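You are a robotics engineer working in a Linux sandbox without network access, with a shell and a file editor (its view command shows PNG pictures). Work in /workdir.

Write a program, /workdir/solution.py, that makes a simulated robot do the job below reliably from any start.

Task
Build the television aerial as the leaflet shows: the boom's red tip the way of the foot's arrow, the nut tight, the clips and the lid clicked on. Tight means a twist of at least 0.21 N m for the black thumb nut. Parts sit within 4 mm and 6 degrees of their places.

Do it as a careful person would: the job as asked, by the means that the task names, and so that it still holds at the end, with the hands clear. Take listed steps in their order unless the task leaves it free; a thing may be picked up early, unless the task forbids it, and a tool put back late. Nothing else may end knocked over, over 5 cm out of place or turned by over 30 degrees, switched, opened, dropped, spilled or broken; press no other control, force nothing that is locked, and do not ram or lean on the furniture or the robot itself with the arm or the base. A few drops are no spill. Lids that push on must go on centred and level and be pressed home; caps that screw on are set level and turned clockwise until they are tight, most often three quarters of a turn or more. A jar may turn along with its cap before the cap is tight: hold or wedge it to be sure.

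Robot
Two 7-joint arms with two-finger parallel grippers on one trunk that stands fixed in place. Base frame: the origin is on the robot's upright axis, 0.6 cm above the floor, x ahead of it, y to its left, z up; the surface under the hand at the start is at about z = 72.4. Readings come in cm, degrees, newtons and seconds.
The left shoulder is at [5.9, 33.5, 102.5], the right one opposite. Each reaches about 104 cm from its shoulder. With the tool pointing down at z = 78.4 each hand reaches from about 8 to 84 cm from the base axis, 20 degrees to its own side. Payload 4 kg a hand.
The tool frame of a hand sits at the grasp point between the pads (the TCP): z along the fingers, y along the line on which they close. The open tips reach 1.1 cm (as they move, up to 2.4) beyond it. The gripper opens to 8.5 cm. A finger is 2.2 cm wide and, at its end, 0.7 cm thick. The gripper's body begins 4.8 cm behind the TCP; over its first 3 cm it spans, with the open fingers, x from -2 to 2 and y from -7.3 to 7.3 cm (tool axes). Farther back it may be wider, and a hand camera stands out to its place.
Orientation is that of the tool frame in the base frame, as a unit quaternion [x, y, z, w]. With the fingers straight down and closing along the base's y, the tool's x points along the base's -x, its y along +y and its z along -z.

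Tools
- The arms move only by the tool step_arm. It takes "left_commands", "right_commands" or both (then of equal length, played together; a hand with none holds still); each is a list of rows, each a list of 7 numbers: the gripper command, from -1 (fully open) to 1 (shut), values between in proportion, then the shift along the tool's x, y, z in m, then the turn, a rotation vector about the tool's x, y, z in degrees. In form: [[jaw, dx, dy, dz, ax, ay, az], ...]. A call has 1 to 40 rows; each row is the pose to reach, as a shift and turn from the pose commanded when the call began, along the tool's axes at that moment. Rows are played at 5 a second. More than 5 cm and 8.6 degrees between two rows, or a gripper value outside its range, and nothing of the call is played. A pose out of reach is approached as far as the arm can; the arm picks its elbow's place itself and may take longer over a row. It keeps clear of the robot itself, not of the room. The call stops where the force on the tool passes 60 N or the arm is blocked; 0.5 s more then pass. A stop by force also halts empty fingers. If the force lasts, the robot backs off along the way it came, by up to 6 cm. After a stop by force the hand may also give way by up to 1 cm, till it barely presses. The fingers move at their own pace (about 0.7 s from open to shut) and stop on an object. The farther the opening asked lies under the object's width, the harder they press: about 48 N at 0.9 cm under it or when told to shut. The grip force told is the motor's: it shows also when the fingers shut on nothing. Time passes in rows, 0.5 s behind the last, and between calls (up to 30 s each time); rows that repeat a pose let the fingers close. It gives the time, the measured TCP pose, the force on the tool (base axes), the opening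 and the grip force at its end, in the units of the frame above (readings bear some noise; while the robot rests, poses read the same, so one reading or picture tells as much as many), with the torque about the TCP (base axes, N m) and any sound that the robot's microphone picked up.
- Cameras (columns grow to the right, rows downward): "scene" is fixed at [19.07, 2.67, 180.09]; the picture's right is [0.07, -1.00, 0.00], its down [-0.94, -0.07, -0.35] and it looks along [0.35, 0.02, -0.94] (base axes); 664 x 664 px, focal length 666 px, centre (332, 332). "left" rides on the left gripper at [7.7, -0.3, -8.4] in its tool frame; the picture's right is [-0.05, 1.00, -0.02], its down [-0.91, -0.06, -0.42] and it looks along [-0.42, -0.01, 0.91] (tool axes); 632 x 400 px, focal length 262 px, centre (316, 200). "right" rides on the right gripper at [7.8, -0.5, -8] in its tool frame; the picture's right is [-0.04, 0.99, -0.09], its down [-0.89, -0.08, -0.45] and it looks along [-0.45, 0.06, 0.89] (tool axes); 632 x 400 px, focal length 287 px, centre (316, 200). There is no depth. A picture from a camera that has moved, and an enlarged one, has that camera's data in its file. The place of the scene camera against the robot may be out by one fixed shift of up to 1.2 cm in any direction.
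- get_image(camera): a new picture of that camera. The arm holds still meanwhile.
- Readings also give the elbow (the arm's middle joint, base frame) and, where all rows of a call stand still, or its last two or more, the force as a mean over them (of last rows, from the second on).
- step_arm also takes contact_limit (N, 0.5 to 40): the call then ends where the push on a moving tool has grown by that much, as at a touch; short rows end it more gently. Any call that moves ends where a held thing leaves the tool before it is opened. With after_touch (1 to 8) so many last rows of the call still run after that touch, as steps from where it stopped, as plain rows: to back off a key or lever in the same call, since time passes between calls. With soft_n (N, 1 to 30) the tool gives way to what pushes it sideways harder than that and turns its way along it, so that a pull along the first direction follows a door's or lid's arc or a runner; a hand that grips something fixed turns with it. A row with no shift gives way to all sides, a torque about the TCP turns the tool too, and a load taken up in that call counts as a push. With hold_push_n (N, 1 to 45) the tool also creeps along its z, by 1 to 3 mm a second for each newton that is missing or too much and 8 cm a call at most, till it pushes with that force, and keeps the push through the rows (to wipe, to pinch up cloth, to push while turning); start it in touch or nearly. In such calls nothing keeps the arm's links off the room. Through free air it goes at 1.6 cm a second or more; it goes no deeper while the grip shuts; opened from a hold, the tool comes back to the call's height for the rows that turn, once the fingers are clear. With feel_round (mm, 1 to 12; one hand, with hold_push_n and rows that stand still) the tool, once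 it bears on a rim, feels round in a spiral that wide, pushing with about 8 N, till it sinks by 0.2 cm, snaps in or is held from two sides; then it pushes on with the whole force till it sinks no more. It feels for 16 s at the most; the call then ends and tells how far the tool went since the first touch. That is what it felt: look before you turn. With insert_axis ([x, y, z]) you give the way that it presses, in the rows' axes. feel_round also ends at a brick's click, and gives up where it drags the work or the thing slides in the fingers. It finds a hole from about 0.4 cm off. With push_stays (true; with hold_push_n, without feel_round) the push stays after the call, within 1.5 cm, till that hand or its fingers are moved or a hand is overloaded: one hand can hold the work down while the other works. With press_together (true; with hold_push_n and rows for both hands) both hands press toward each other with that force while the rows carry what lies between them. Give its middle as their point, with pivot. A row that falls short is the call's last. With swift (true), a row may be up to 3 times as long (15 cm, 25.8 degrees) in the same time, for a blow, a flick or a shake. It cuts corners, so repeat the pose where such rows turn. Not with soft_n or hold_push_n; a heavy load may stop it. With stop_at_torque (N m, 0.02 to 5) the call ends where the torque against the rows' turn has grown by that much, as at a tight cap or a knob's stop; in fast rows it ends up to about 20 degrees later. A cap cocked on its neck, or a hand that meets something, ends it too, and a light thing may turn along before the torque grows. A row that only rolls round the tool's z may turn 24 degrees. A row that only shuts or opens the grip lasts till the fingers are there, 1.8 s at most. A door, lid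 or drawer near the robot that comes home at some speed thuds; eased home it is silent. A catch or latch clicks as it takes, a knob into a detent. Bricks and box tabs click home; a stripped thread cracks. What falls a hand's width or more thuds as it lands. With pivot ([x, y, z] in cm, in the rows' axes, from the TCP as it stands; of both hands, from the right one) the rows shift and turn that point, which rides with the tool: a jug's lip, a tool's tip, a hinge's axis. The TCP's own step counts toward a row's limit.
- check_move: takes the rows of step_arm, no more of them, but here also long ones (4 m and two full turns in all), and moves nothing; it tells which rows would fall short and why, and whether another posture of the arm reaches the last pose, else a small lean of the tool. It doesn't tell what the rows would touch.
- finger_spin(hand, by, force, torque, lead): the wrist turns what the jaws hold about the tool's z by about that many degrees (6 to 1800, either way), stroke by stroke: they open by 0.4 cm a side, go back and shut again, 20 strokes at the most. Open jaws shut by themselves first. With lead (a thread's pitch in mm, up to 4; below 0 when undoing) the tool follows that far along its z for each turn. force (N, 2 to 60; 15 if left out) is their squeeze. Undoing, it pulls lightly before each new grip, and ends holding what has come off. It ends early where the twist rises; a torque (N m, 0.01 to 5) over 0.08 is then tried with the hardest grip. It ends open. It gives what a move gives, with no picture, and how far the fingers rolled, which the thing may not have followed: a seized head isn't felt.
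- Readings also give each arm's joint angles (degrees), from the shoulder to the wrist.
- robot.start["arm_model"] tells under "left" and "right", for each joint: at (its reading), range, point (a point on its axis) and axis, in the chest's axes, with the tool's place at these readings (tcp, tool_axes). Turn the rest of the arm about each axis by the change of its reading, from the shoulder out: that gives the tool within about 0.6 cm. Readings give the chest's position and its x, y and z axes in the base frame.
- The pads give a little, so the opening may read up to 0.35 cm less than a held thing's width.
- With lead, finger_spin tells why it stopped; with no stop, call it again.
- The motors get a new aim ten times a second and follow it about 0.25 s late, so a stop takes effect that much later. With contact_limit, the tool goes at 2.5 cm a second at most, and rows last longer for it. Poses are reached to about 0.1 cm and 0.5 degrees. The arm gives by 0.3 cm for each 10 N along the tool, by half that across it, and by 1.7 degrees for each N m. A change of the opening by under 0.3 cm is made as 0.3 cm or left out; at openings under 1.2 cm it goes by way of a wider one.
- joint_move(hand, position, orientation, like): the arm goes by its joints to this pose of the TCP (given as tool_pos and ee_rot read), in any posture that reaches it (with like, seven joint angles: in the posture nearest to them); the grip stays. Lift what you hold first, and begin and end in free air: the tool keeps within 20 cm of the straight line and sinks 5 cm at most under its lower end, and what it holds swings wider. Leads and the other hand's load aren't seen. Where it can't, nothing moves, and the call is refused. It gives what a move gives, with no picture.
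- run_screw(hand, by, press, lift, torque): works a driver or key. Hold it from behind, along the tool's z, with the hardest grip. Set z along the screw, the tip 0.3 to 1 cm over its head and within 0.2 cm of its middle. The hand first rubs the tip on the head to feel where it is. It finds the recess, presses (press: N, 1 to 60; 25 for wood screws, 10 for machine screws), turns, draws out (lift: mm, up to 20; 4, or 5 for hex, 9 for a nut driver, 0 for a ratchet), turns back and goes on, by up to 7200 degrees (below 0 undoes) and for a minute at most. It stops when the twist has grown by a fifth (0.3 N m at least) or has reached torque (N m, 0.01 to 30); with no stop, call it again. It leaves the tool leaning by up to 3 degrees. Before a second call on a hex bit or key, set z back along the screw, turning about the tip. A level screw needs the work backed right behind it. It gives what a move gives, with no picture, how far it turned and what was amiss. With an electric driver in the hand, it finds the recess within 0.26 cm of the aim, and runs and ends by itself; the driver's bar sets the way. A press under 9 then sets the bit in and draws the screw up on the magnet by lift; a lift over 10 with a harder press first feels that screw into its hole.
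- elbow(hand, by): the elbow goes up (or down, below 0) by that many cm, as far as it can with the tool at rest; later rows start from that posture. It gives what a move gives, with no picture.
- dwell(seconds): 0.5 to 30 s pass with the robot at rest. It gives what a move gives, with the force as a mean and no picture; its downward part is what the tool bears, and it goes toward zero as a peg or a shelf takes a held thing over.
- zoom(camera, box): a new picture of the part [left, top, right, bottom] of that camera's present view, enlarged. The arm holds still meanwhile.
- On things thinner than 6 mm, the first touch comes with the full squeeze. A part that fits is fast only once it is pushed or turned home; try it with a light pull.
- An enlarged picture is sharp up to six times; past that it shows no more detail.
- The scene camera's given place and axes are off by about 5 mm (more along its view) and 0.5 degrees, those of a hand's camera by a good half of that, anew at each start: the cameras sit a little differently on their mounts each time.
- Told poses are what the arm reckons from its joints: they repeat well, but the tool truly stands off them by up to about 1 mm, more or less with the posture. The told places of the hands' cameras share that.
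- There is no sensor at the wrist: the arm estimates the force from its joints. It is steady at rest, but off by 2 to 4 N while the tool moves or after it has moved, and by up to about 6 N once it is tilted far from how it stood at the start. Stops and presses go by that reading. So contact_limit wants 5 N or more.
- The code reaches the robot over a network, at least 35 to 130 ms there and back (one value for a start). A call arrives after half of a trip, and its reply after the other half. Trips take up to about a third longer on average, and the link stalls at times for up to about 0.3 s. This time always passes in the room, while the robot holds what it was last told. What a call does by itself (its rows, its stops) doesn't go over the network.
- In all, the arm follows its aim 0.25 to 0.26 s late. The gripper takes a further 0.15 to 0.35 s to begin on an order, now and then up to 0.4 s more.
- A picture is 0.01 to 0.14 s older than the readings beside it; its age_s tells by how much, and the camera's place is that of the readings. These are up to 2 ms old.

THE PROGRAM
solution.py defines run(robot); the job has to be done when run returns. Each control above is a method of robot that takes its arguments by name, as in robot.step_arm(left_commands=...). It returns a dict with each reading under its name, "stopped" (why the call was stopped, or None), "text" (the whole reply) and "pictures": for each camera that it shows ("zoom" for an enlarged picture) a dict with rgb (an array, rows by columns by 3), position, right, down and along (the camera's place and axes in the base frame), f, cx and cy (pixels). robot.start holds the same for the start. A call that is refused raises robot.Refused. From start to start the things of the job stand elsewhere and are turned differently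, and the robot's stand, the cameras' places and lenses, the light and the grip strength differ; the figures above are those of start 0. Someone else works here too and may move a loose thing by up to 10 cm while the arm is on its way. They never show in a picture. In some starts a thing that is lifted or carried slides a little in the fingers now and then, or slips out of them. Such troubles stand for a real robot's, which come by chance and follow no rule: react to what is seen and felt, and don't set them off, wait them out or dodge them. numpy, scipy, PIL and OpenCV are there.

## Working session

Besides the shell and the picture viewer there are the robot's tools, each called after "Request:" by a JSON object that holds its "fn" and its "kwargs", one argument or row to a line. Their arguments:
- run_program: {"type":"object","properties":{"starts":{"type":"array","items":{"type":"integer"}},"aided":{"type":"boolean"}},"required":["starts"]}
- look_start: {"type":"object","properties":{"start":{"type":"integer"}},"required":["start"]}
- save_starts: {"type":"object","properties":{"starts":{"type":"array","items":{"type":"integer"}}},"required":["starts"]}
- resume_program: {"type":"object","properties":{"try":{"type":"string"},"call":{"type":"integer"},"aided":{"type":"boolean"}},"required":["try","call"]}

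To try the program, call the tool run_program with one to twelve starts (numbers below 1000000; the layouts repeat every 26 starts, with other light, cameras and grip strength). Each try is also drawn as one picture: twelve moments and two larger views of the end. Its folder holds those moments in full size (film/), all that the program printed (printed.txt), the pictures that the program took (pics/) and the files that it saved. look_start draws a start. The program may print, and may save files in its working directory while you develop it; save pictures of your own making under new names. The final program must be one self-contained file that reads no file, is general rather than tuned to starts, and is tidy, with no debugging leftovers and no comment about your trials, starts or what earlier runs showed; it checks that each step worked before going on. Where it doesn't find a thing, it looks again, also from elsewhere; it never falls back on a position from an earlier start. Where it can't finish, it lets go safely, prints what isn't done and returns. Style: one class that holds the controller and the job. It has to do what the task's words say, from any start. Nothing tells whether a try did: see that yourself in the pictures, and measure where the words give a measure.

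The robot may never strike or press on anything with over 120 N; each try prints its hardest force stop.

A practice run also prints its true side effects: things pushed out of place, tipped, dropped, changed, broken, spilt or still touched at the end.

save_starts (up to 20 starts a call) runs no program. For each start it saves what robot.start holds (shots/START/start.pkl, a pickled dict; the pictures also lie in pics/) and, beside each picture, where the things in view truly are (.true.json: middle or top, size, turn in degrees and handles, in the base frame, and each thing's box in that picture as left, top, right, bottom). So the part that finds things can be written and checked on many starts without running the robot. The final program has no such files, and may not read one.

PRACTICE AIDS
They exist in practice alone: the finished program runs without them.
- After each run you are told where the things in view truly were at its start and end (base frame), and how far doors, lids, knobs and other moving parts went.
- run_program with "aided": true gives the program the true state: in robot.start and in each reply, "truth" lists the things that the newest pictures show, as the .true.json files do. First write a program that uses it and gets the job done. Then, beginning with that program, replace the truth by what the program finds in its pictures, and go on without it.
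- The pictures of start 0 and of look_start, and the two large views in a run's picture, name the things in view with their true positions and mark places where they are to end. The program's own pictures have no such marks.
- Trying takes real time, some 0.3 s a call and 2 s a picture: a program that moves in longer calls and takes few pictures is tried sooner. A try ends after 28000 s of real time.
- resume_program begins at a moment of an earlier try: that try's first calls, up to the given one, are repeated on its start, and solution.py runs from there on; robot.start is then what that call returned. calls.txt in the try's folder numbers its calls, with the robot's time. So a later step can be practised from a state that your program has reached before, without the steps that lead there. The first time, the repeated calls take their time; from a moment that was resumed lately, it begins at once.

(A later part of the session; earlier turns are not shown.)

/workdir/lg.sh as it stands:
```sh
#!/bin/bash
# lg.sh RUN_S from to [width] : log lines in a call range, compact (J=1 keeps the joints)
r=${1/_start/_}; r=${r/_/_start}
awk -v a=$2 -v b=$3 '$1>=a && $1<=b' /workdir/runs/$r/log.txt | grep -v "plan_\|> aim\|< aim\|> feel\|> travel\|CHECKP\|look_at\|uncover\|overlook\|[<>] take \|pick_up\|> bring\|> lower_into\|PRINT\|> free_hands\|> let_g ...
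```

Request:
{"fn": "run_program", "kwargs": {
  "starts": [65,47,69,70,71,72,73,74,76]
}}

```text
start 65: the program ran to its end; ended at 1268 s after 643 calls; force stops 0; side effects: none; picture: runs/026_start65/film.png
truly, at the start (base frame, cm): aerial foot middle [71.5, 4.5, 77.9], turned 82.0 degrees; aerial boom middle [57.4, 2.3, 74.6], turned 85.0 degrees; green balun board middle [65.8, 25.0, 74.4], turned 95.0 degrees; black thumb nut middle [79.9, -23.2, 74.5], turned 98.0 degrees; long reflector rod middle [70.5, 39.0, 75.2], turned 82.0 degrees; folded dipole loop middle [71.1, 32.2, 75.3], turned -79.0 degrees; grey dipole lid middle [75.6, 25.5, 74.3], turned -173.0 degrees; blue director rod middle [58.5, -26.4, 75.2], turned 109.0 degrees; blue director rod middle [69.6, -39.7, 74.2], turned -88.0 degrees; yellow director rod middle [76.9, -32.9, 74.4], turned -84.0 degrees; yellow director rod middle [56.9, -33.2, 75.2], turned -58.0 degrees; orange director rod middle [43.2, -19.5, 73.7], turned -180.0 degrees; orange director rod middle [71.9, -23.5, 74.4], turned 5.0 degrees
truly, at the end (base frame, cm): aerial foot middle [41.1, 3.0, 77.1], turned 86.0 degrees; aerial boom middle [41.2, 3.3, 79.7], turned 86.0 degrees; black thumb nut middle [41.1, 3.0, 81.2], turned 14.0 degrees; long reflector rod middle [39.7, -16.6, 80.8], turned 86.0 degrees; folded dipole loop middle [40.2, -10.6, 80.9], turned -94.0 degrees; grey dipole lid middle [40.2, -10.6, 83.0], turned 85.0 degrees; blue director rod middle [40.6, -5.1, 80.8], turned 85.0 degrees; blue director rod middle [40.9, -0.6, 80.8], turned -94.0 degrees; yellow director rod middle [41.9, 12.2, 80.8], turned -94.0 degrees; yellow director rod middle [41.5, 7.6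, 80.8], turned -94.0 degrees; orange director rod middle [42.2, 16.9, 80.8], turned -94.0 degrees; orange director rod middle [42.6, 21.5, 80.8], turned -93.0 degrees; red valve middle [69.1, 49.7, 77.1], turned -115.0 degrees; black metal valve middle [69.6, 55.8, 76.9], turned -55.0 degrees; tall glass valve middle [75.4, 49.2, 78.8], turned -125.0 degrees; green work board middle [68.6, 1.7, 73.2], turned -95.0 degrees
[304] fingers missed balun; [309] balun isn't where it was; [641] aerial is built; end: stage 15 calls 643 t 1268.0 cpu 58 MB 341

start 47: the program ran to its end; ended at 1172 s after 634 calls; force stops 0; side effects: none; picture: runs/026_start47/film.png
truly, at the start (base frame, cm): aerial foot middle [70.8, 10.3, 77.4], turned -55.0 degrees; aerial boom middle [55.9, 10.6, 74.1], turned 94.0 degrees; green balun board middle [60.4, 33.9, 73.9], turned -145.0 degrees; black thumb nut middle [60.8, 22.9, 74.0], turned 132.0 degrees; long reflector rod middle [68.4, 51.4, 74.7], turned -85.0 degrees; folded dipole loop middle [64.1, 43.8, 74.8], turned 95.0 degrees; grey dipole lid middle [67.8, 37.1, 73.8], turned -178.0 degrees; blue director rod middle [61.0, -16.1, 74.7], turned -79.0 degrees; blue director rod middle [86.3, -27.8, 73.2], turned -69.0 degrees; yellow director rod middle [80.2, -13.3, 73.9], turned -98.0 degrees; yellow director rod middle [57.9, -27.3, 73.9], turned -115.0 degrees; orange director rod middle [63.4, -11.7, 74.7], turned 106.0 degrees; orange director rod middle [60.2, -3.7, 73.9], turned 4.0 degrees; green work board middle [66.9, 12.9, 72.7], turned -85.0 degrees; red valve middle [59.2, 60.2, 76.6], turned -105.0 degrees
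truly, at the end (base frame, cm): aerial foot middle [40.8, 2.8, 76.7], turned 96.0 degrees; aerial boom middle [40.8, 3.1, 79.3], turned 96.0 degrees; black thumb nut middle [40.8, 2.8, 80.8], turned 91.0 degrees; long reflector rod middle [43.0, -17.1, 80.4], turned -84.0 degrees; folded dipole loop middle [42.3, -11.0, 80.6], turned 96.0 degrees; grey dipole lid middle [42.3, -11.0, 82.6], turned 96.0 degrees; blue director rod middle [41.7, -5.4, 80.4], turned -83.0 degrees; blue director rod middle [41.2, -0.9, 80.4], turned -83.0 degrees; yellow director rod middle [39.8, 12.2, 80.4], turned -83.0 degrees; yellow director rod middle [40.3, 7.5, 80.4], turned -83.0 degrees; orange director rod middle [39.3, 16.9, 80.4], turned 97.0 degrees; orange director rod middle [38.7, 21.6, 80.4], turned -83.0 degrees; red valve middle [59.2, 60.2, 76.6], turned -105.0 degrees; tall glass valve middle [65.6, 60.8, 78.3], turned -115.0 degrees
[209] fingers missed dipole; [214] dipole isn't where it was; [340] lid slipped; [633] aerial is built; end: stage 15 calls 634 t 1172.3 cpu 84 MB 397

start 69: the program ran to its end; ended at 1255 s after 621 calls; force stops 0; side effects: none; picture: runs/026_start69/film.png
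truly, at the start (base frame, cm): aerial foot middle [63.7, -9.9, 77.4], turned -60.0 degrees; aerial boom middle [51.8, -6.7, 74.3], turned 84.0 degrees; green balun board middle [66.4, 35.1, 73.8], turned -127.0 degrees; black thumb nut middle [73.1, -32.1, 74.2], turned 82.0 degrees; long reflector rod middle [68.4, 28.6, 74.8], turned -99.0 degrees; folded dipole loop middle [65.9, 21.9, 75.0], turned -109.0 degrees; grey dipole lid middle [60.6, 10.9, 74.0], turned -81.0 degrees; blue director rod middle [50.4, -33.3, 74.1], turned 81.0 degrees; blue director rod middle [68.1, -34.1, 74.8], turned -93.0 degrees; yellow director rod middle [71.2, -50.2, 73.4], turned -94.0 degrees; yellow director rod middle [52.9, -44.4, 74.1], turned -146.0 degrees; orange director rod middle [38.8, -23.9, 73.3], turned -63.0 degrees; orange director rod middle [67.6, -39.5, 74.8], turned -94.0 degrees; green work board middle [63.5, -6.0, 72.9], turned -96.0 degrees
truly, at the end (base frame, cm): aerial foot middle [36.5, 3.1, 76.6], turned 84.0 degrees; aerial boom middle [36.5, 3.3, 79.0], turned 84.0 degrees; black thumb nut middle [36.5, 3.1, 80.4], turned -84.0 degrees; long reflector rod middle [34.6, -15.4, 80.0], turned -97.0 degrees; folded dipole loop middle [35.2, -9.7, 80.2], turned -96.0 degrees; grey dipole lid middle [35.2, -9.7, 82.1], turned -96.0 degrees; blue director rod middle [35.7, -4.6, 80.0], turned -96.0 degrees; blue director rod middle [36.1, -0.4, 80.0], turned -96.0 degrees; yellow director rod middle [37.4, 11.8, 80.0], turned -96.0 degrees; yellow director rod middle [36.9, 7.4, 80.0], turned -96.0 degrees; orange director rod middle [37.9, 16.2, 80.0], turned 85.0 degrees; orange director rod middle [38.3, 20.6, 80.0], turned -95.0 degrees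; green work board middle [63.5, -6.0, 72.9], turned -96.0 degrees; tall glass valve middle [71.1, 41.4, 78.4], turned -126.0 degrees; aerial leaflet middle [91.2, -11.6, 85.7], turned -96.0 degrees
[457] fingers met something over yellow; [562] orange isn't where it was; [619] aerial is built; end: stage 15 calls 621 t 1254.8 cpu 75 MB 384

start 70: the program ran to its end; ended at 1276 s after 666 calls; force stops 0; side effects: none; picture: runs/026_start70/film.png
truly, at the start (base frame, cm): aerial foot middle [71.4, 6.9, 76.7], turned -86.0 degrees; aerial boom middle [52.5, -1.4, 73.8], turned 86.0 degrees; green balun board middle [58.1, 14.4, 73.6], turned -23.0 degrees; black thumb nut middle [57.8, -17.5, 73.7], turned -5.0 degrees; long reflector rod middle [65.4, 33.8, 74.3], turned -103.0 degrees; folded dipole loop middle [65.3, 29.3, 74.4], turned -100.0 degrees; grey dipole lid middle [68.8, 19.5, 73.5], turned 83.0 degrees; blue director rod middle [54.4, -28.8, 74.3], turned -33.0 degrees; blue director rod middle [65.3, -37.8, 74.3], turned -71.0 degrees; yellow director rod middle [72.6, -29.9, 73.6], turned 43.0 degrees; yellow director rod middle [45.6, -19.3, 73.3], turned 169.0 degrees; orange director rod middle [43.1, -42.5, 72.8], turned 19.0 degrees; orange director rod middle [73.3, -44.6, 72.8], turned -54.0 degrees; green work board middle [63.2, -1.4, 72.5], turned -94.0 degrees; red valve middle [63.7, 46.8, 76.2], turned -114.0 degrees; tall glass valve middle [69.8, 46.3, 77.8], turned -124.0 degrees
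truly, at the end (base frame, cm): aerial foot middle [36.1, 3.2, 75.9], turned 85.0 degrees; aerial boom middle [36.1, 3.5, 78.1], turned 86.0 degrees; black thumb nut middle [36.1, 3.2, 79.5], turned -138.0 degrees; long reflector rod middle [34.7, -14.0, 79.1], turned -94.0 degrees; folded dipole loop middle [35.1, -8.7, 79.2], turned -94.0 degrees; grey dipole lid middle [35.1, -8.7, 81.0], turned 86.0 degrees; blue director rod middle [35.5, -3.9, 79.1], turned -94.0 degrees; blue director rod middle [35.8, 0.0, 79.1], turned -94.0 degrees; yellow director rod middle [36.7, 11.4, 79.1], turned -94.0 degrees; yellow director rod middle [36.4, 7.3, 79.1], turned -94.0 degrees; orange director rod middle [37.0, 15.5, 79.1], turned -94.0 degrees; orange director rod middle [37.3, 19.6, 79.1], turned -94.0 degrees; red valve middle [63.7, 46.8, 76.2], turned -114.0 degrees; tall glass valve middle [69.8, 46.3, 77.8], turned -124.0 degrees; green work board middle [63.2, -1.4, 72.5], turned -94.0 degrees; aerial leaflet middle [89.8, -4.2, 84.6], turned -97.0 degrees
[165] foot has been moved; [664] aerial is built; end: stage 15 calls 666 t 1276.3 cpu 82 MB 382

start 71: the program ran to its end; ended at 1248 s after 628 calls; force stops 0; side effects: none; picture: runs/026_start71/film.png
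truly, at the start (base frame, cm): aerial foot middle [74.0, 14.4, 76.7], turned -149.0 degrees; aerial boom middle [59.2, 13.5, 73.7], turned 98.0 degrees; green balun board middle [63.4, 32.7, 73.5], turned -127.0 degrees; black thumb nut middle [66.3, -4.6, 73.7], turned 91.0 degrees; long reflector rod middle [77.3, 55.3, 73.6], turned -73.0 degrees; folded dipole loop middle [68.4, 46.3, 74.4], turned 109.0 degrees; grey dipole lid middle [72.5, 38.9, 73.4], turned 44.0 degrees; blue director rod middle [66.9, -12.7, 74.2], turned 94.0 degrees; blue director rod middle [77.7, -21.1, 73.6], turned -105.0 degrees; yellow director rod middle [66.9, -27.6, 72.9], turned -61.0 degrees; yellow director rod middle [63.7, -9.4, 74.2], turned -73.0 degrees; orange director rod middle [66.0, -21.3, 74.2], turned -82.0 degrees; orange director rod middle [84.3, -15.2, 73.6], turned -87.0 degrees; green work board middle [69.9, 15.6, 72.4], turned -85.0 degrees
truly, at the end (base frame, cm): aerial foot middle [45.5, 3.1, 75.9], turned 98.0 degrees; aerial boom middle [45.4, 3.3, 78.2], turned 98.0 degrees; black thumb nut middle [45.5, 3.1, 79.6], turned 17.0 degrees; long reflector rod middle [47.9, -14.4, 79.2], turned 97.0 degrees; folded dipole loop middle [47.2, -9.0, 79.4], turned 98.0 degrees; grey dipole lid middle [47.2, -9.0, 81.2], turned 98.0 degrees; blue director rod middle [46.5, -4.1, 79.2], turned 99.0 degrees; blue director rod middle [45.9, -0.2, 79.2], turned -82.0 degrees; yellow director rod middle [44.3, 11.3, 79.2], turned -82.0 degrees; yellow director rod middle [44.9, 7.2, 79.2], turned -82.0 degrees; orange director rod middle [43.8, 15.5, 79.2], turned -82.0 degrees; orange director rod middle [43.2, 19.6, 79.2], turned -81.0 degrees; red valve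 middle [62.0, 63.1, 76.2], turned -105.0 degrees; tall glass valve middle [68.1, 63.7, 77.9], turned -115.0 degrees; black metal valve middle [61.5, 69.0, 76.0], turned -45.0 degrees
[472] fingers missed yellow; [626] aerial is built; end: stage 15 calls 628 t 1248.5 cpu 87 MB 367

start 72: the program ran to its end; ended at 1193 s after 609 calls; force stops 0; side effects: none; picture: runs/026_start72/film.png
truly, at the start (base frame, cm): aerial foot middle [70.4, 12.5, 76.9], turned 144.0 degrees; aerial boom middle [53.9, 8.9, 73.9], turned 95.0 degrees; green balun board middle [57.6, 31.5, 73.7], turned -14.0 degrees; black thumb nut middle [62.4, -8.5, 73.8], turned -154.0 degrees; long reflector rod middle [61.4, 49.2, 74.4], turned 104.0 degrees; folded dipole loop middle [59.8, 41.4, 74.6], turned 82.0 degrees; grey dipole lid middle [67.4, 32.8, 73.6], turned 118.0 degrees; blue director rod middle [45.1, -12.4, 72.9], turned 20.0 degrees; blue director rod middle [81.5, -27.8, 73.7], turned -38.0 degrees; yellow director rod middle [73.2, -30.4, 73.7], turned -85.0 degrees; yellow director rod middle [53.1, -34.2, 72.9], turned 84.0 degrees; orange director rod middle [58.3, -14.5, 73.7], turned 156.0 degrees; orange director rod middle [76.6, -21.8, 74.4], turned -79.0 degrees; green work board middle [65.0, 10.2, 72.6], turned -85.0 degrees
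truly, at the end (base frame, cm): aerial foot middle [38.3, 2.9, 76.1], turned 96.0 degrees; aerial boom middle [38.3, 3.3, 78.4], turned 96.0 degrees; black thumb nut middle [38.3, 2.9, 79.8], turned 60.0 degrees; long reflector rod middle [40.1, -14.9, 79.5], turned 95.0 degrees; folded dipole loop middle [39.5, -9.4, 79.6], turned 96.0 degrees; grey dipole lid middle [39.5, -9.4, 81.5], turned 96.0 degrees; blue director rod middle [39.0, -4.4, 79.5], turned -84.0 degrees; blue director rod middle [38.6, -0.3, 79.5], turned -84.0 degrees; yellow director rod middle [37.5, 11.5, 79.5], turned -84.0 degrees; yellow director rod middle [37.9, 7.2, 79.5], turned -84.0 degrees; orange director rod middle [37.1, 15.8, 79.5], turned -84.0 degrees; orange director rod middle [36.7, 20.0, 79.5], turned -85.0 degrees; red valve middle [57.2, 57.9, 76.3], turned -105.0 degrees; tall glass valve middle [63.3, 58.4, 78.0], turned -115.0 degrees; black metal valve middle [56.7, 63.9, 76.1], turned -45.0 degrees; white cartridge fuse middle [62.9, 64.4, 74.1], turned -85.0 degrees
[230] reflector slipped; [607] aerial is built; end: stage 15 calls 609 t 1192.5 cpu 72 MB 363

start 73: the program ran to its end; ended at 1111 s after 568 calls; force stops 0; side effects: none; picture: runs/026_start73/film.png
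truly, at the start (base frame, cm): aerial foot middle [70.8, 10.3, 77.4], turned -55.0 degrees; aerial boom middle [55.9, 10.6, 74.1], turned 94.0 degrees; green balun board middle [60.4, 33.9, 73.9], turned -145.0 degrees; black thumb nut middle [60.8, 22.9, 74.0], turned 132.0 degrees; long reflector rod middle [68.4, 51.4, 74.7], turned -85.0 degrees; folded dipole loop middle [64.1, 43.8, 74.8], turned 95.0 degrees; grey dipole lid middle [67.8, 37.1, 73.8], turned -178.0 degrees; blue director rod middle [61.0, -16.1, 74.7], turned -79.0 degrees; blue director rod middle [86.3, -27.8, 73.2], turned -69.0 degrees; yellow director rod middle [80.2, -13.3, 73.9], turned -98.0 degrees; yellow director rod middle [57.9, -27.3, 73.9], turned -115.0 degrees; orange director rod middle [63.4, -11.7, 74.7], turned 106.0 degrees; orange director rod middle [60.2, -3.7, 73.9], turned 4.0 degrees; red valve middle [59.2, 60.2, 76.6], turned -105.0 degrees; tall glass valve middle [65.6, 60.8, 78.3], turned -115.0 degrees; green work board middle [66.9, 12.9, 72.7], turned -85.0 degrees
truly, at the end (base frame, cm): aerial foot middle [40.7, 3.1, 76.7], turned 95.0 degrees; aerial boom middle [40.7, 3.3, 79.3], turned 95.0 degrees; black thumb nut middle [40.7, 3.1, 80.8], turned 97.0 degrees; long reflector rod middle [42.4, -16.9, 80.4], turned -85.0 degrees; folded dipole loop middle [41.9, -10.8, 80.6], turned 95.0 degrees; grey dipole lid middle [41.9, -10.8, 82.6], turned 95.0 degrees; blue director rod middle [41.4, -5.2, 80.4], turned -84.0 degrees; blue director rod middle [41.0, -0.6, 80.4], turned -85.0 degrees; yellow director rod middle [39.9, 12.5, 80.4], turned -85.0 degrees; yellow director rod middle [40.3, 7.7, 80.4], turned -85.0 degrees; orange director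 rod middle [39.5, 17.2, 80.4], turned 96.0 degrees; orange director rod middle [39.1, 21.9, 80.4], turned -85.0 degrees; red valve middle [59.2, 60.2, 76.6], turned -105.0 degrees; black metal valve middle [53.7, 66.3, 75.8], turned -42.0 degrees; tall glass valve middle [65.6, 60.8, 78.3], turned -115.0 degrees; gold valve middle [58.1, 72.5, 76.6], turned -75.0 degrees
[566] aerial is built; end: stage 15 calls 568 t 1111.3 cpu 79 MB 375

start 74: the program ran to its end; ended at 1262 s after 601 calls; force stops 0; side effects: none; picture: runs/026_start74/film.png
truly, at the start (base frame, cm): aerial foot middle [65.9, 7.8, 78.3], turned 102.0 degrees; aerial boom middle [52.8, 3.6, 75.3], turned 87.0 degrees; green balun board middle [59.8, 28.7, 75.1], turned -92.0 degrees; black thumb nut middle [59.8, -14.9, 75.2], turned -109.0 degrees; long reflector rod middle [63.9, 43.9, 75.1], turned -128.0 degrees; folded dipole loop middle [65.2, 36.0, 75.9], turned 71.0 degrees; grey dipole lid middle [75.0, 27.2, 75.0], turned -1.0 degrees; blue director rod middle [49.4, -23.1, 75.1], turned -109.0 degrees; blue director rod middle [70.4, -39.8, 74.5], turned -91.0 degrees; yellow director rod middle [67.9, -22.7, 75.8], turned -167.0 degrees; yellow director rod middle [52.2, -32.3, 75.8], turned 19.0 degrees; orange director rod middle [53.1, -37.8, 74.8], turned -98.0 degrees; orange director rod middle [76.4, -28.0, 75.1], turned 10.0 degrees; green work board middle [63.5, 3.3, 73.9], turned -93.0 degrees
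truly, at the end (base frame, cm): aerial foot middle [36.9, 3.1, 77.6], turned 87.0 degrees; aerial boom middle [36.9, 3.4, 79.9], turned 86.0 degrees; black thumb nut middle [36.9, 3.1, 81.4], turned 85.0 degrees; long reflector rod middle [35.6, -15.2, 81.0], turned 87.0 degrees; folded dipole loop middle [36.0, -9.6, 81.1], turned 86.0 degrees; grey dipole lid middle [36.0, -9.6, 83.0], turned 86.0 degrees; blue director rod middle [36.3, -4.4, 81.0], turned -94.0 degrees; blue director rod middle [36.6, -0.3, 81.0], turned -94.0 degrees; yellow director rod middle [37.4, 11.8, 81.0], turned -93.0 degrees; yellow director rod middle [37.1, 7.4, 81.0], turned 87.0 degrees; orange director rod middle [37.7, 16.1, 81.0], turned -93.0 degrees; orange director rod middle [38.0, 20.5, 81.0], turned -93.0 degrees; red valve middle [62.6, 51.3, 77.8], turned -113.0 degrees; black metal valve middle [62.9, 57.4, 77.6], turned -53.0 degrees; white cartridge fuse middle [68.7, 50.4, 75.5], turned -40.0 degrees; tall glass valve middle [75.0, 48.3, 78.9], turned -89.0 degrees
[187] nut isn't fast; [497] orange slipped; [600] aerial is built; end: stage 15 calls 601 t 1261.4 cpu 66 MB 414

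start 76: the program ran to its end; ended at 1174 s after 589 calls; force stops 0; side effects: none; picture: runs/026_start76/film.png
truly, at the start (base frame, cm): aerial foot middle [76.6, -6.4, 76.9], turned 78.0 degrees; aerial boom middle [57.6, 0.5, 73.8], turned -95.0 degrees; green balun board middle [67.7, 21.5, 73.7], turned -91.0 degrees; black thumb nut middle [64.0, 17.4, 73.8], turned -156.0 degrees; long reflector rod middle [73.0, 36.6, 74.4], turned -91.0 degrees; folded dipole loop middle [70.8, 30.5, 74.5], turned 88.0 degrees; grey dipole lid middle [75.1, 22.1, 73.6], turned -45.0 degrees; blue director rod middle [59.9, -29.7, 74.4], turned 87.0 degrees; blue director rod middle [76.3, -39.5, 73.7], turned -3.0 degrees; yellow director rod middle [64.2, -1.1, 73.7], turned -178.0 degrees; yellow director rod middle [52.6, -40.8, 72.9], turned -146.0 degrees; orange director rod middle [60.6, -21.0, 74.4], turned -78.0 degrees; orange director rod middle [67.0, -44.5, 72.9], turned 50.0 degrees; green work board middle [69.0, -0.2, 72.5], turned -95.0 degrees
truly, at the end (base frame, cm): aerial foot middle [41.7, 3.0, 76.1], turned 85.0 degrees; aerial boom middle [41.8, 3.4, 78.5], turned 85.0 degrees; black thumb nut middle [41.7, 3.0, 79.9], turned 132.0 degrees; long reflector rod middle [40.1, -15.2, 79.5], turned -96.0 degrees; folded dipole loop middle [40.6, -9.5, 79.7], turned 83.0 degrees; grey dipole lid middle [40.6, -9.5, 81.6], turned -97.0 degrees; blue director rod middle [41.1, -4.4, 79.5], turned 86.0 degrees; blue director rod middle [41.4, -0.3, 79.6], turned -95.0 degrees; yellow director rod middle [42.1, 7.4, 79.6], turned -95.0 degrees; yellow director rod middle [42.5, 11.8, 79.6], turned -95.0 degrees; orange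 director rod middle [42.9, 16.1, 79.6], turned -95.0 degrees; orange director rod middle [43.3, 20.4, 79.6], turned -95.0 degrees; red valve middle [69.7, 47.9, 76.3], turned -115.0 degrees; green work board middle [69.0, -0.2, 72.5], turned -95.0 degrees; tall glass valve middle [75.9, 47.4, 78.0], turned -125.0 degrees
[587] aerial is built; end: stage 15 calls 589 t 1173.8 cpu 61 MB 393
```

```bash
cd /workdir && f() { ./lg.sh $1 $2 $3 ${4:-150} | grep -v "> recover\|> withdraw\|> install\|> place_foot\|> fetch\|views_over"; echo; }; f 026_65 299 304; f 026_65 328 330 | grep find; f 026_47 205 209; f 026_47 233 235 | grep find; f 026_69 453 457;  f 026_71 467 477 | grep -v joint
```

```text
300 refit balunP(65.76 25.04 73.61 y94.9 t0.3) sc 0.92 sc 0.92 n354 mv [-0.1 -0.06 -0.02] 0.4
300 > close_on left balunP(65.76 25.04 73.61 y94.9 t0.3) 74 1.50
301 . l 2 T(65.85 25.12 83.29 y-85 l-0,0) F [-1.5,-0.4,-0.4] w 3.05 g 0.0 
302 . l 17 {6.0} T(65.77 25.05 76.80 y-85 l-0,0) F [-1.4,1.1,0.3] w 3.05 g 0.1 
303 . l 2 T(65.77 25.05 76.80 y-85 l-0,0) F [-1.5,1.0,0.7] w 0.0 g 36.8 
304 . l 2 T(65.77 25.05 76.79 y-85 l-0,0) F [-1.5,0.9,0.5] w 3.0 g 0.1 
304 RAISE the fingers missed the balun

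328 find balun [316,322,328] None balunP(65.97 33.12 73.60 y94.7 t0.2) cpu 1
205 refit dipoleP(64.14 43.59 73.22 y95.4 t1.6) sc 0.74 sc 0.74 n486 mv [ 0.1 -0.03 0.17] 2.2
205 refit lidP(67.62 37.06 72.98 y1.7 t3.7) True sc 0.74 n82 mv [ 0.02 0.06 -0. ] 1.5 
205 refit reflectorP(68.30 51.32 72.97 y96.2 t1.4) True sc 0.72 n120 mv [0.02 0.1 0. ] 0.8 
205 > close_on left dipoleP(64.14 43.59 73.22 y95.4 t1.6) 75 1.50
206 . l 2 T(64.10 43.49 84.02 y5 l-0,0) F [0.4,-1.1,0.4] w 5.81 g 0.1 
207 . l 17 {6.0} T(64.12 43.75 77.72 y5 l-0,-1) F [0.4,0.0,2.1] w 5.81 g 0.3 
208 . l 2 T(64.17 43.82 77.94 y5 l-0,-1) F [0.0,1.4,4.6] w 0.0 g 68.1 
209 . l 2 T(64.15 43.69 77.72 y5 l-1,-2) F [-0.4,1.1,0.7] w 5.83 g 0.1 
209 RAISE the fingers missed the dipole

233 find dipole [221,227,233] None dipoleP(59.73 41.24 73.21 y81.7 t1.7) cpu 2
454 refit yellowP(58.60 -35.57 74.41 y173.5 t93.6) sc 0.80 sc 0.80 n218 mv [ 0.05 0.03 -0.03] 4.9
454 refit orangeP(67.43 -39.58 73.20 y86.1 t1.5) False sc 0.25 n125 mv [-0.03 -0.3 0.17] 3.2 
454 > close_on right yellowP(58.60 -35.57 74.41 y173.5 t93.6) 12661 1.50
455 . r 2 T(55.69 -39.65 82.61 y84 l-0,-0) F [0.4,1.1,-0.3] w 2.27 g 0.0 
456 . r 17 {6.0} T(55.71 -39.63 77.09 y84 l3,-4) F [-1.6,1.6,-0.1] w 2.27 g 0.0 STOP row 16: touch 
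457 . r 1 T(55.73 -39.62 77.19 y84 l3,-4) F [-0.9,1.5,-0.6] w 2.27 g 0.0 
457 RAISE the fingers met something over the yellow

468 refit yellowP(65.60 -15.14 73.97 y-83.1 t88.8) sc 0.82 sc 0.82 n254 mv [-0.1 -0.09 -0.04] 5.5
468 refit orangeP(66.14 -21.30 73.12 y97.3 t0.5) True sc 0.63 n95 mv [0.02 0.01 0.08] 0.6 
468 > close_on right yellowP(65.60 -15.14 73.97 y-83.1 t88.8) 14873 1.50
469 . r 2 T(61.10 -19.06 82.37 y6 l-1,9) F [2.0,0.9,-0.7] w 2.18 g 0.3 
470 . r 16 {6.0} T(61.12 -18.15 76.40 y6 l-6,7) F [1.7,0.2,-0.2] w 2.18 g 0.1 
471 . r 2 T(61.12 -18.16 76.41 y6 l-6,7) F [1.6,0.2,-0.1] w 0.0 g 65.0 
472 . r 2 T(61.12 -18.16 76.41 y6 l-6,7) F [1.7,0.3,-0.3] w 2.18 g 0.1 
472 RAISE the fingers missed the yellow
473 . r 5 T(61.65 -18.81 81.37 y6 l-6,7) F [0.5,1.4,-1.3] w 2.18 g 0.0 
476 > inspect right yellowP(65.60 -15.14 73.97 y-83.1 t88.8)
477 . r 2 T(58.44 -20.44 82.18 y-177 l17,18) F [0.4,0.5,-1.4] w 8.51 g 0.0 
```

```bash
cd /workdir && ./lg.sh 026_74 170 206 260 | grep "finge\|{7.0}\|nut" | sed 's/{by: 1800,lead: 1.0,torque: 0.45}//' | cut -c1-220; for r in 026_65 026_47 026_76 026_71; do n=$(grep -m1 "> hold_board" runs/${r/_/_start}/log.txt | awk '{print $1}'); echo $r; ./lg.sh $r $((n+4)) $((n+11)) 130 | grep "^[0-9]* \. " | cut -d' ' -f3-22 | sed 's/ w [0-9. g]*//' | tr '\n' '|'; echo; done
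```

```text
170 refit_held nutP(36.49 3.15 83.36 y27.2 t0.9) sc 0.84 n134 mv [ 0.01 -0.04 -0.12] 0.3 sc 0.85 n134 mv [-0.03 -0.08 -0.17] 0.8 
172 . r 13 {7.0} T(36.77 3.34 84.38 y42 l1,1) F [-2.1,-1.6,-0.9] w 2.77 g 91.3 STOP row 9: touch 
172 < bring [right nutP(36.75 3.27 81.32 y27.1 t0.0)] cpu 1.0
177 . finge r 0  T(36.66 3.25 84.45 y-158 l0,0) F [-2.0,-1.0,-0.3] w 4.09 g 0.1 [fingers rolled: 920.0,strokes: 6]
178 . finge r 0  T(36.61 3.20 84.43 y-158 l-0,0) F [-1.6,-0.8,-1.1] w 4.09 g 0.1 [fingers rolled: 720.0,strokes: 5]
179 . finge r 0  T(36.69 3.24 84.31 y-159 l0,-0) F [-0.5,-1.6,0.7] w 4.09 g 0.0 [fingers rolled: 720.0,strokes: 5]
180 . finge r 0  T(36.76 3.26 84.74 y-86 l-0,-0) F [-0.5,-0.9,1.5] w 0.0 g 72.6 STOP the grip shut on nothing [fingers rolled: 143.0,strokes: 2]
184 > check_seated right nutP(36.75 3.27 81.32 y27.1 t0.0) nut@0 0.40
187 refit nutP(36.70 3.21 80.48 y87.0 t0.2) True sc 0.85 n144 mv [-0.01 0.04 -0.13] 0.4 
187 RAISE the nut isnt fast
189 > install nut@0
191 > inspect left nutP(36.70 3.21 80.48 y87.0 t0.2)
194 refit nutP(36.66 3.22 80.47 y87.0 t0.3) sc 0.86 sc 0.86 n130 mv [-0.04 0.01 -0. ] 0.1 sc 0.62 n182 mv [-0. 0. 0.17] 0.3
194 > close_on left nutP(36.66 3.22 80.47 y87.0 t0.3) 327 1.50
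197 < bring [left nutP(36.66 3.22 80.47 y87.0 t0.3)]
202 . finge l 0  T(36.66 3.11 83.34 y179 l-0,0) F [0.7,-0.3,1.2] w 3.96 g 0.0 STOP the twist at the wrist rose to the torque asked for [fingers rolled: 151.0,strokes: 3]
203 . finge l 0  T(36.77 3.19 83.37 y157 l0,0) F [0.2,0.4,1.6] w 3.96 g 0.1 STOP the twist at the wrist rose to the torque asked for [fingers rolled: 10.0,strokes: 2]
026_65
r 10 {6.0} T(66.63 -35.97 75.95 y-5 l0,-0) F [-0.6,1.5,2.2]STOP row 10: touch |r 5 T(66.63 -35.97 75.94 y-5 l0,-0) F [-2.9,1.5,7.9]|r 5 T(66.63 -35.97 75.93 y-5 l0,-0) F [-6.2,1.6,14.9]|r 4 T(66.63 -35.97 75.93 y-5 l0,-0) F [-7.5,1.5,18.7]|r 1 T(66.63 -35.97 75.93 y-5 l0,-0) F [-8.9,1.6,22.1]|l 35 T(41.09 2.84 80.27 y-94 l-1,-10) F [-1.6,0.4,-22.6]|l 15 {8.0} T(41.16 2.90 78.22 y-94 l-1,-10) F [-2.4,-0.4,-15.8]STOP row 12: touch |l 2 T(40.99 3.00 78.08 y-94 l-1,-10) F [-1.3,0.6,-1.5]|
026_47
r 11 {6.0} T(61.83 -26.17 75.43 y5 l0,-0) F [-3.1,-0.8,6.1]|r 5 T(61.82 -26.17 75.42 y5 l0,-0) F [-5.8,-1.3,12.6]|r 5 T(61.82 -26.17 75.42 y5 l0,-0) F [-7.7,-1.5,17.8]|r 4 T(61.82 -26.17 75.42 y5 l0,-0) F [-9.1,-2.0,21.2]|r 1 T(61.82 -26.17 75.42 y5 l0,-0) F [-9.6,-2.0,22.9]|l 31 T(49.22 5.06 78.62 y75 l3,-4) F [1.6,0.1,-25.0]|l 31 T(40.52 3.07 79.95 y-85 l-2,10) F [0.0,0.9,-32.7]|l 15 {8.0} T(40.65 3.08 77.87 y-85 l-1,9) F [2.6,2.5,-27.5]STOP row 12: touch |
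026_76
l 10 {6.0} T(58.91 36.08 75.25 y-5 l-0,-0) F [-0.8,-0.4,2.2]|l 5 T(58.91 36.08 75.24 y-5 l0,-0) F [-2.1,0.1,9.5]|l 5 T(58.92 36.08 75.24 y-5 l0,-0) F [-4.4,-0.1,16.6]|l 1 T(58.92 36.08 75.24 y-5 l0,-0) F [-5.1,-0.2,18.7]|l 1 T(58.92 36.08 75.24 y-5 l0,-0) F [-6.4,0.1,21.3]|r 21 T(58.23 -1.63 77.95 y78 l3,19) F [-0.6,-1.8,-14.1]|r 20 T(41.43 2.92 79.35 y85 l1,20) F [-0.5,-1.9,-21.0]|r 14 {8.0} T(41.48 2.93 77.12 y85 l2,19) F [-0.6,-3.3,-14.4]STOP row 13: touch |
026_71
r 10 {6.0} T(60.87 -19.37 75.28 y6 l0,0) F [-0.3,1.3,4.1]|r 5 T(60.87 -19.37 75.28 y6 l0,0) F [-2.4,0.6,9.5]|r 5 T(60.88 -19.37 75.27 y6 l0,0) F [-5.6,-0.1,18.0]|r 1 T(60.88 -19.37 75.27 y6 l0,0) F [-6.3,-0.4,19.6]|l 25 T(52.56 6.70 77.61 y30 l8,5) F [1.8,1.0,-24.6]|l 25 T(44.08 2.86 79.07 y-84 l-0,-9) F [-1.9,-0.5,-36.5]|l 14 {8.0} T(44.03 2.95 76.93 y-84 l1,-9) F [0.1,-3.2,-30.3]STOP row 11: touch |l 2 T(43.67 3.05 76.49 y-85 l1,-10) F [-1.3,-0.7,-0.4]|
```

```bash
cd /workdir && ls && cat mk.sh && wc -l src/* && cat src/10_geom* src/15_parts*
```

```text
__pycache__
ed.py
exp
lg.sh
mk.sh
mont.py
pics
runs
shots
solution.py
src
start0
tmp
#!/bin/bash
# mk.sh            -> final solution
# mk.sh dev [more] -> with the dev appendix (and further files)
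cd /workdir
cat src/*.py > solution.py
if [ "$1" = dev ]; then shift; cat exp/dev.py "$@" >> solution.py; fi
python3 -m py_compile solution.py && wc -l solution.py
  214 src/10_geom.py
   85 src/15_parts.py
  113 src/20_vision.py
  263 src/25_find.py
  198 src/30_plan.py
  899 src/40_job.py
 1772 total
"""Builds the television aerial of the leaflet with two arms.

The parts are found by fitting solid models to the edges in the hand cameras' pictures.
Lengths are in cm, angles in degrees, forces in N; a pose is a 4 x 4 matrix in the base frame.
"""
import itertools
from collections import namedtuple
from contextlib import suppress
from functools import lru_cache, partial
from types import SimpleNamespace

import cv2
import numpy as np
from scipy import ndimage
from scipy.spatial.transform import Rotation, Slerp

# ---------------------------------------------------------------- poses

UP = np.array([0.0, 0.0, 1.0])


def unit(v):
    return v / np.maximum(np.linalg.norm(v, axis=-1, keepdims=True), 1e-9)


def wrap(angle):
    return (angle + 180.0) % 360.0 - 180.0


def shift(x=0.0, y=0.0, z=0.0):
    pose = np.eye(4)
    pose[:3, 3] = x, y, z
    return pose


def turn(x=0.0, y=0.0, z=0.0):
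    """The pose of a rotation vector."""
    pose = np.eye(4)
    pose[:3, :3] = cv2.Rodrigues(np.radians([x, y, z]))[0]
    return pose


def turn_of(pose):
    return np.degrees(Rotation.from_matrix(pose[:3, :3]).as_rotvec())


def placed(pose, point):
    """The same orientation at another point."""
    return shift(*(point - pose[:3, 3])) @ pose


def carry(pose, points):
    return np.asarray(points, float) @ pose[:3, :3].T + pose[:3, 3]


def heading(v):
    return np.degrees(np.arctan2(v[1], v[0]))


def tilt(pose):
    return np.degrees(np.arccos(np.clip(pose[2, 2], -1, 1)))


def levelled(pose):
    """The pose with its steepest axis set upright."""
    axis = pose[:3, np.abs(pose[2, :3]).argmax()]
    across = np.cross(axis * np.sign(axis[2]), UP)
    return placed(turn(*unit(across) * np.degrees(np.arcsin(np.linalg.norm(across)))) @ pose, pose[:3, 3])


def apart(a, b):
    return np.linalg.norm(a[:3, 3] - b[:3, 3])


def tool_pose(point, yaw, lean=(0.0, 0.0)):
    """A downward tool: its x has the heading yaw, then the fingers lean toward +x and +y."""
    return shift(*point) @ turn(lean[1], -lean[0]) @ turn(z=yaw) @ turn(x=180)


def yaw_and_lean(pose):
    lean = unit(pose[:2, 2]) * (180.0 - tilt(pose))
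    return heading((turn(-lean[1], lean[0]) @ pose)[:3, 0]), lean


inv = np.linalg.inv

# ---------------------------------------------------------------- solid models


def box(x, y, z):
    """A block; each extent is (from, to) or a half width."""
    span = np.array([(-e, e) if np.isscalar(e) else sorted(e) for e in (x, y, z)], float)
    return shift(*span.mean(1)), np.diff(span)[:, 0] / 2, False


def tube(a, b, radius):
    a, b = np.array(a, float), np.array(b, float)
    axis = unit(b - a)
    pose = shift(*(a + b) / 2) @ turn(z=heading(axis)) @ turn(y=np.degrees(np.arccos(axis[2])))
    return pose, np.array([radius, radius, np.linalg.norm(b - a) / 2]), True


def ring(x, y, z, radius):
    corners = int(np.clip(radius * 26, 10, 36))
    angles = np.linspace(0, 2 * np.pi, corners + 1)
    radius = radius / np.cos(np.pi / corners)
    return [(x + radius * np.cos(a), y + radius * np.sin(a), z) for a in angles]


def in_solids(model, points):
    """The points in each solid's own axes, as [axis, solid, point]."""
    offsets = np.reshape(points, (-1, 3)).T - model.frames[:, :3, 3:]
    return (model.frames[:, :3, :3].swapaxes(1, 2) @ offsets).swapaxes(0, 1)


def distance(model, points):
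    """Signed distance from the model's surface to each point."""
    local, halves, tubes = in_solids(model, points), model.halves.T[..., None], model.tubes
    out = np.abs(local) - halves
    out[0, tubes] = np.linalg.norm(local[:2, tubes], axis=0) - halves[0, tubes]
    out[1, tubes] = -1e3
    return (np.linalg.norm(np.maximum(out, 0), axis=0) + np.minimum(out.max(0), 0)).min(0)


def hidden(model, points, eye, grow=-0.02):
    """Which points the model hides from the eye."""
    size = model.halves.T[..., None] + grow
    start = in_solids(model, points) / size
    ray = in_solids(model, eye) / size - start + 1e-9
    low, high = (-1 - start) / ray, (1 - start) / ray
    near = np.maximum(np.minimum(low, high).max(0), 0)
    far = np.minimum(np.maximum(low, high).min(0), 1)
    start, ray = start[:2], ray[:2]
    closest = np.clip(-(start * ray).sum(0) / (ray * ray).sum(0), near, far)
    within = np.linalg.norm(start + closest * ray, axis=0) < 1
    return ((near < far) & (within | ~model.tubes[:, None])).any(0)


def make_model(solids, lines=(), scale=1.0, pitch=0.3):
    """Solids, with points along their edges, their outlines and the lines drawn on them."""
    frames = np.reshape([solid[0] for solid in solids], (-1, 4, 4))
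    halves = np.reshape([solid[1] for solid in solids], (-1, 3))
    model = SimpleNamespace(frames=frames, halves=halves, tubes=np.array([solid[2] for solid in solids], bool))
    rows = []

    def sample(a, b, radius=0.0):
        length = np.linalg.norm(b - a)
        count = max(1, round(length / (pitch * max(1.0, length / 3) ** 0.6)))
        points = a + np.outer((np.arange(count) + 0.5) / count, b - a)
        return np.c_[points, np.tile([*unit(b - a), radius], (count, 1))]

    lines = [np.array(line, float) for line in lines]
    for pose, half, is_tube in solids:
        if is_tube:
            ends = carry(pose, [-half[2] * UP, half[2] * UP])
            rows += [sample(*ends, half[0]), sample(*ends, -half[0])]
            for z in (-half[2], half[2]):
                rim = ring(0, 0, z, half[0])
                if distance(model, carry(pose, np.multiply(rim, [0.7, 0.7, 1.03]))).min() > 0:
                    lines.append(carry(pose, rim))
            continue
        for axis, u, v in itertools.product(range(3), (-1, 1), (-1, 1)):
            edge = sample(*carry(pose, half * np.roll([[-1, u, v], [1, u, v]], axis, 1)))
            probes = np.roll([[0, -u, v], [0, u, v], [0, u, -v]], axis, 1) @ pose[:3, :3].T
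            filled = sum(distance(model, edge[:, :3] + 0.01 * p) < 0 for p in probes)
            rows.append(edge[filled % 2 == 0])
    rows += [sample(a, b) for line in lines for a, b in zip(line, line[1:])]
    rows = np.vstack(rows)
    model.points, model.tangents, model.radii = rows[:, :3] * scale, rows[:, 3:6], rows[:, 6] * scale
    model.low, model.high = model.points.min(0), model.points.max(0)
    model.middle = (model.low + model.high) / 2
    frames[:, :3, 3] *= scale
    halves *= scale
    return model


def joined(things, frame):
    """One model of several placed ones, in the given frame."""
    models, poses = [thing.model for thing in things], [inv(frame) @ thing.pose for thing in things]
    return SimpleNamespace(
        frames=np.vstack([pose @ model.frames for model, pose in zip(models, poses)]),
        points=np.vstack([carry(pose, model.points) for model, pose in zip(models, poses)]),
        tangents=np.vstack([model.tangents @ pose[:3, :3].T for model, pose in zip(models, poses)]),
        **{name: np.concatenate([vars(model)[name] for model in models]) for name in ("halves", "tubes", "radii")})


def body(model, pose):
    return SimpleNamespace(model=model, pose=pose)


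def clearance(bodies, others, far=3.0):
    """Least distance, from -0.5 up to far, between two groups of placed models; below zero where they overlap."""
    least = far
    for pair in sorted(itertools.product(bodies, others), key=lambda pair: apart(pair[0].pose, pair[1].pose)):
        for solid, probe in (pair, pair[::-1]):
            points, reach = carry(inv(solid.pose) @ probe.pose, probe.model.points), max(least, 0) + 1.5
            near = ((points > solid.model.low - reach) & (points < solid.model.high + reach)).all(1)
            if near.any():
                least = min(least, (distance(solid.model, points[near]) - thickness(probe.model)[near]).min())
            if least < -0.5:
                return -0.5
    return least


def thickness(model):
    """Wires are probed by their axes, stout cylinders by their rims."""
    return np.where(np.abs(model.radii) < 0.5, np.abs(model.radii), 0.0)


def depth_in(bodies, points):
    """How deep the deepest of the points lies in one of the placed models."""
    return -min((distance(one.model, carry(inv(one.pose), points)).min() for one in bodies), default=0.0)


# ---------------------------------------------------------------- the kit, at its nominal size
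# Each part's frame has its origin on the underside, x along the boom and z up.

ROD_LENGTH = {"reflector": 24.0, "blue": 14.0, "yellow": 12.5, "orange": 11.0}
RIBS = {"dipole": (-12.8,), "reflector": (-18.5,), "blue": (-7.6, -3.4), "yellow": (4.4, 8.8),
        "orange": (13.2, 17.6)}
PRESS_HEIGHT = {"dipole": 1.93, "lid": 1.35}
SIDES = (-1, 1)


@lru_cache(maxsize=None)
def part_model(kind, scale):
    solids = [box(0.79, (side * 0.82, side * 1.18), (0, 1.0)) for side in SIDES]
    lines = []
    if kind in ROD_LENGTH:
        solids += [box(0.79, 1.18, (1.0, 2.98))]
        solids += [tube((0, side * 1.18, 2.35), (0, side * ROD_LENGTH[kind] / 2, 2.35), 0.34) for side in SIDES]
    elif kind == "dipole":
        solids += [box(0.79, 1.18, (1.0, 1.7)), box(2.0, 2.3, (1.7, 1.93))]
        bend = [(1.2 * np.cos(a), 9.0 + 1.2 * np.sin(a)) for a in np.linspace(0, np.pi, 5)]
        for side in SIDES:
            wire = [(x, side * y, 2.5) for x, y in [(1.2, 2.3), *bend, (-1.2, 2.3)]]
            solids += [tube(a, b, 0.29) for a, b in zip(wire, wire[1:])]
            solids += [box((side * 1.77, side * 2.0), 2.3, (1.93, 3.3)),
                       box(1.77, (side * 2.07, side * 2.3), (1.93, 3.3))]
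    elif kind == "foot":
        solids = [box(8.44, 5.44, (0, 1.2)), tube((0, 0, 1.2), (0, 0, 5.0), 1.2), box(1.59, 1.21, (5.0, 5.5)),
                  tube((0, 0, 5.5), (0, 0, 7.75), 0.31)]
        for side in SIDES:
            solids += [box(1.59, (side * 0.95, side * 1.21), (5.5, 6.4)),
                       box(1.59, (side * 0.79, side * 0.95), (5.5, 6.1))]
        lines = [[(4.33, 1.1, 1.2), (7.03, 0, 1.2), (4.33, -1.1, 1.2), (4.33, 1.1, 1.2)], ring(0, 0, 8.1, 0.21)]
    elif kind == "boom":
        solids = [box((-20.0, 19.4), 0.74, (0, 1.5)), box((19.4, 20.6), 0.78, (-0.03, 1.53))]
        lines = [ring(0, 0, z, 0.36) for z in (0, 1.5)]
        for x in itertools.chain(*RIBS.values()):
            solids += [box((x - 0.21, x + 0.21), 0.61, (1.5, 1.6))]
            lines += [[(x, -0.61, 1.9), (x, 0.61, 1.9)]]
    elif kind == "nut":
        solids = [tube((0, 0, 0.6), (0, 0, 1.8), 1.4), tube((0, 0, 0), (0, 0, 0.6), 0.85)]
        lines = [ring(0, 0, z, 0.31) for z in (0, 1.8)]
    elif kind == "lid":
        solids = [box(2.27, 2.57, (0, 1.35))]
        lines = [[(2.06 * u, 2.36 * v, 0) for u, v in ((1, 1), (1, -1), (-1, -1), (-1, 1), (1, 1))]]
    else:
        solids = [box(1.58, 1.88, (0, 0.16)), box(0.62, 0.7, (0.16, 1.48))]
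        lines = [ring(1.1 * u, 1.4 * v, 0.16, 0.28) for u in SIDES for v in SIDES]
        lines += [[(-0.62, y + side * 0.05, 1.56), (0.62, y + side * 0.05, 1.56)]
                  for y in (-0.35, 0, 0.35) for side in SIDES]
    return make_model(solids, lines, scale)


def tip_reach(opening):
    """How far the fingertips stand out beyond the TCP."""
    return np.sqrt(5.63 ** 2 - (opening / 2 - 0.6) ** 2) - 3.19


@lru_cache(maxsize=None)
def pad_model(opening):
    """Those edges of the finger pads that the hand's camera sees."""
    tip, lines = tip_reach(opening), []
    root, corner = tip - 3.75, tip - 0.45
    for side in SIDES:
        inner, lining, outer = (side * (opening / 2 + depth) for depth in (0, 0.15, 0.657))
        lines += [[(1.1, lining, corner), (1.1, lining, root), (1.1, outer, root), (1.1, outer, corner)],
                  [(0.97, inner, tip - 0.173), (0.97, outer, tip - 0.173)],
                  [(0.6, inner, tip), (-0.6, inner, tip)], [(-1.1, inner, corner), (-1.1, inner, root)]]
    return make_model([], lines, pitch=0.1)


@lru_cache(maxsize=None)
def hand_model(opening, whole=True):
    """The gripper; whole, also its camera and the wrist."""
    half, tip = opening / 2, tip_reach(opening)
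    solids = [box(1.95, 6.3 + half / 4, (-9.5, -4.8)), box(3.8, 4.3, (-16, -7.5))]
    for side in SIDES:
        solids += [box(1.1, (side * half, side * (half + 0.7)), (tip - 3.75, tip)),
                   box(0.75, (side * half, side * (half + 1.35)), (tip - 3.75, tip - 0.65)),
                   box(1.95, (side * half, side * (half + 3.3)), (-4.8, tip - 3.75))]
    if whole:
        solids += [box((3.8, 11.0), 2.5, (-13, -7.3)), box((3.8, 7.2), 4.6, (-17.5, -13)),
                   box((-6.5, -3.8), 2.0, (-13.5, -9)), box(4.0, 4.0, (-26, -16)), box(5.0, 5.0, (-36, -26))]
    return make_model(solids, pitch=0.5)
```

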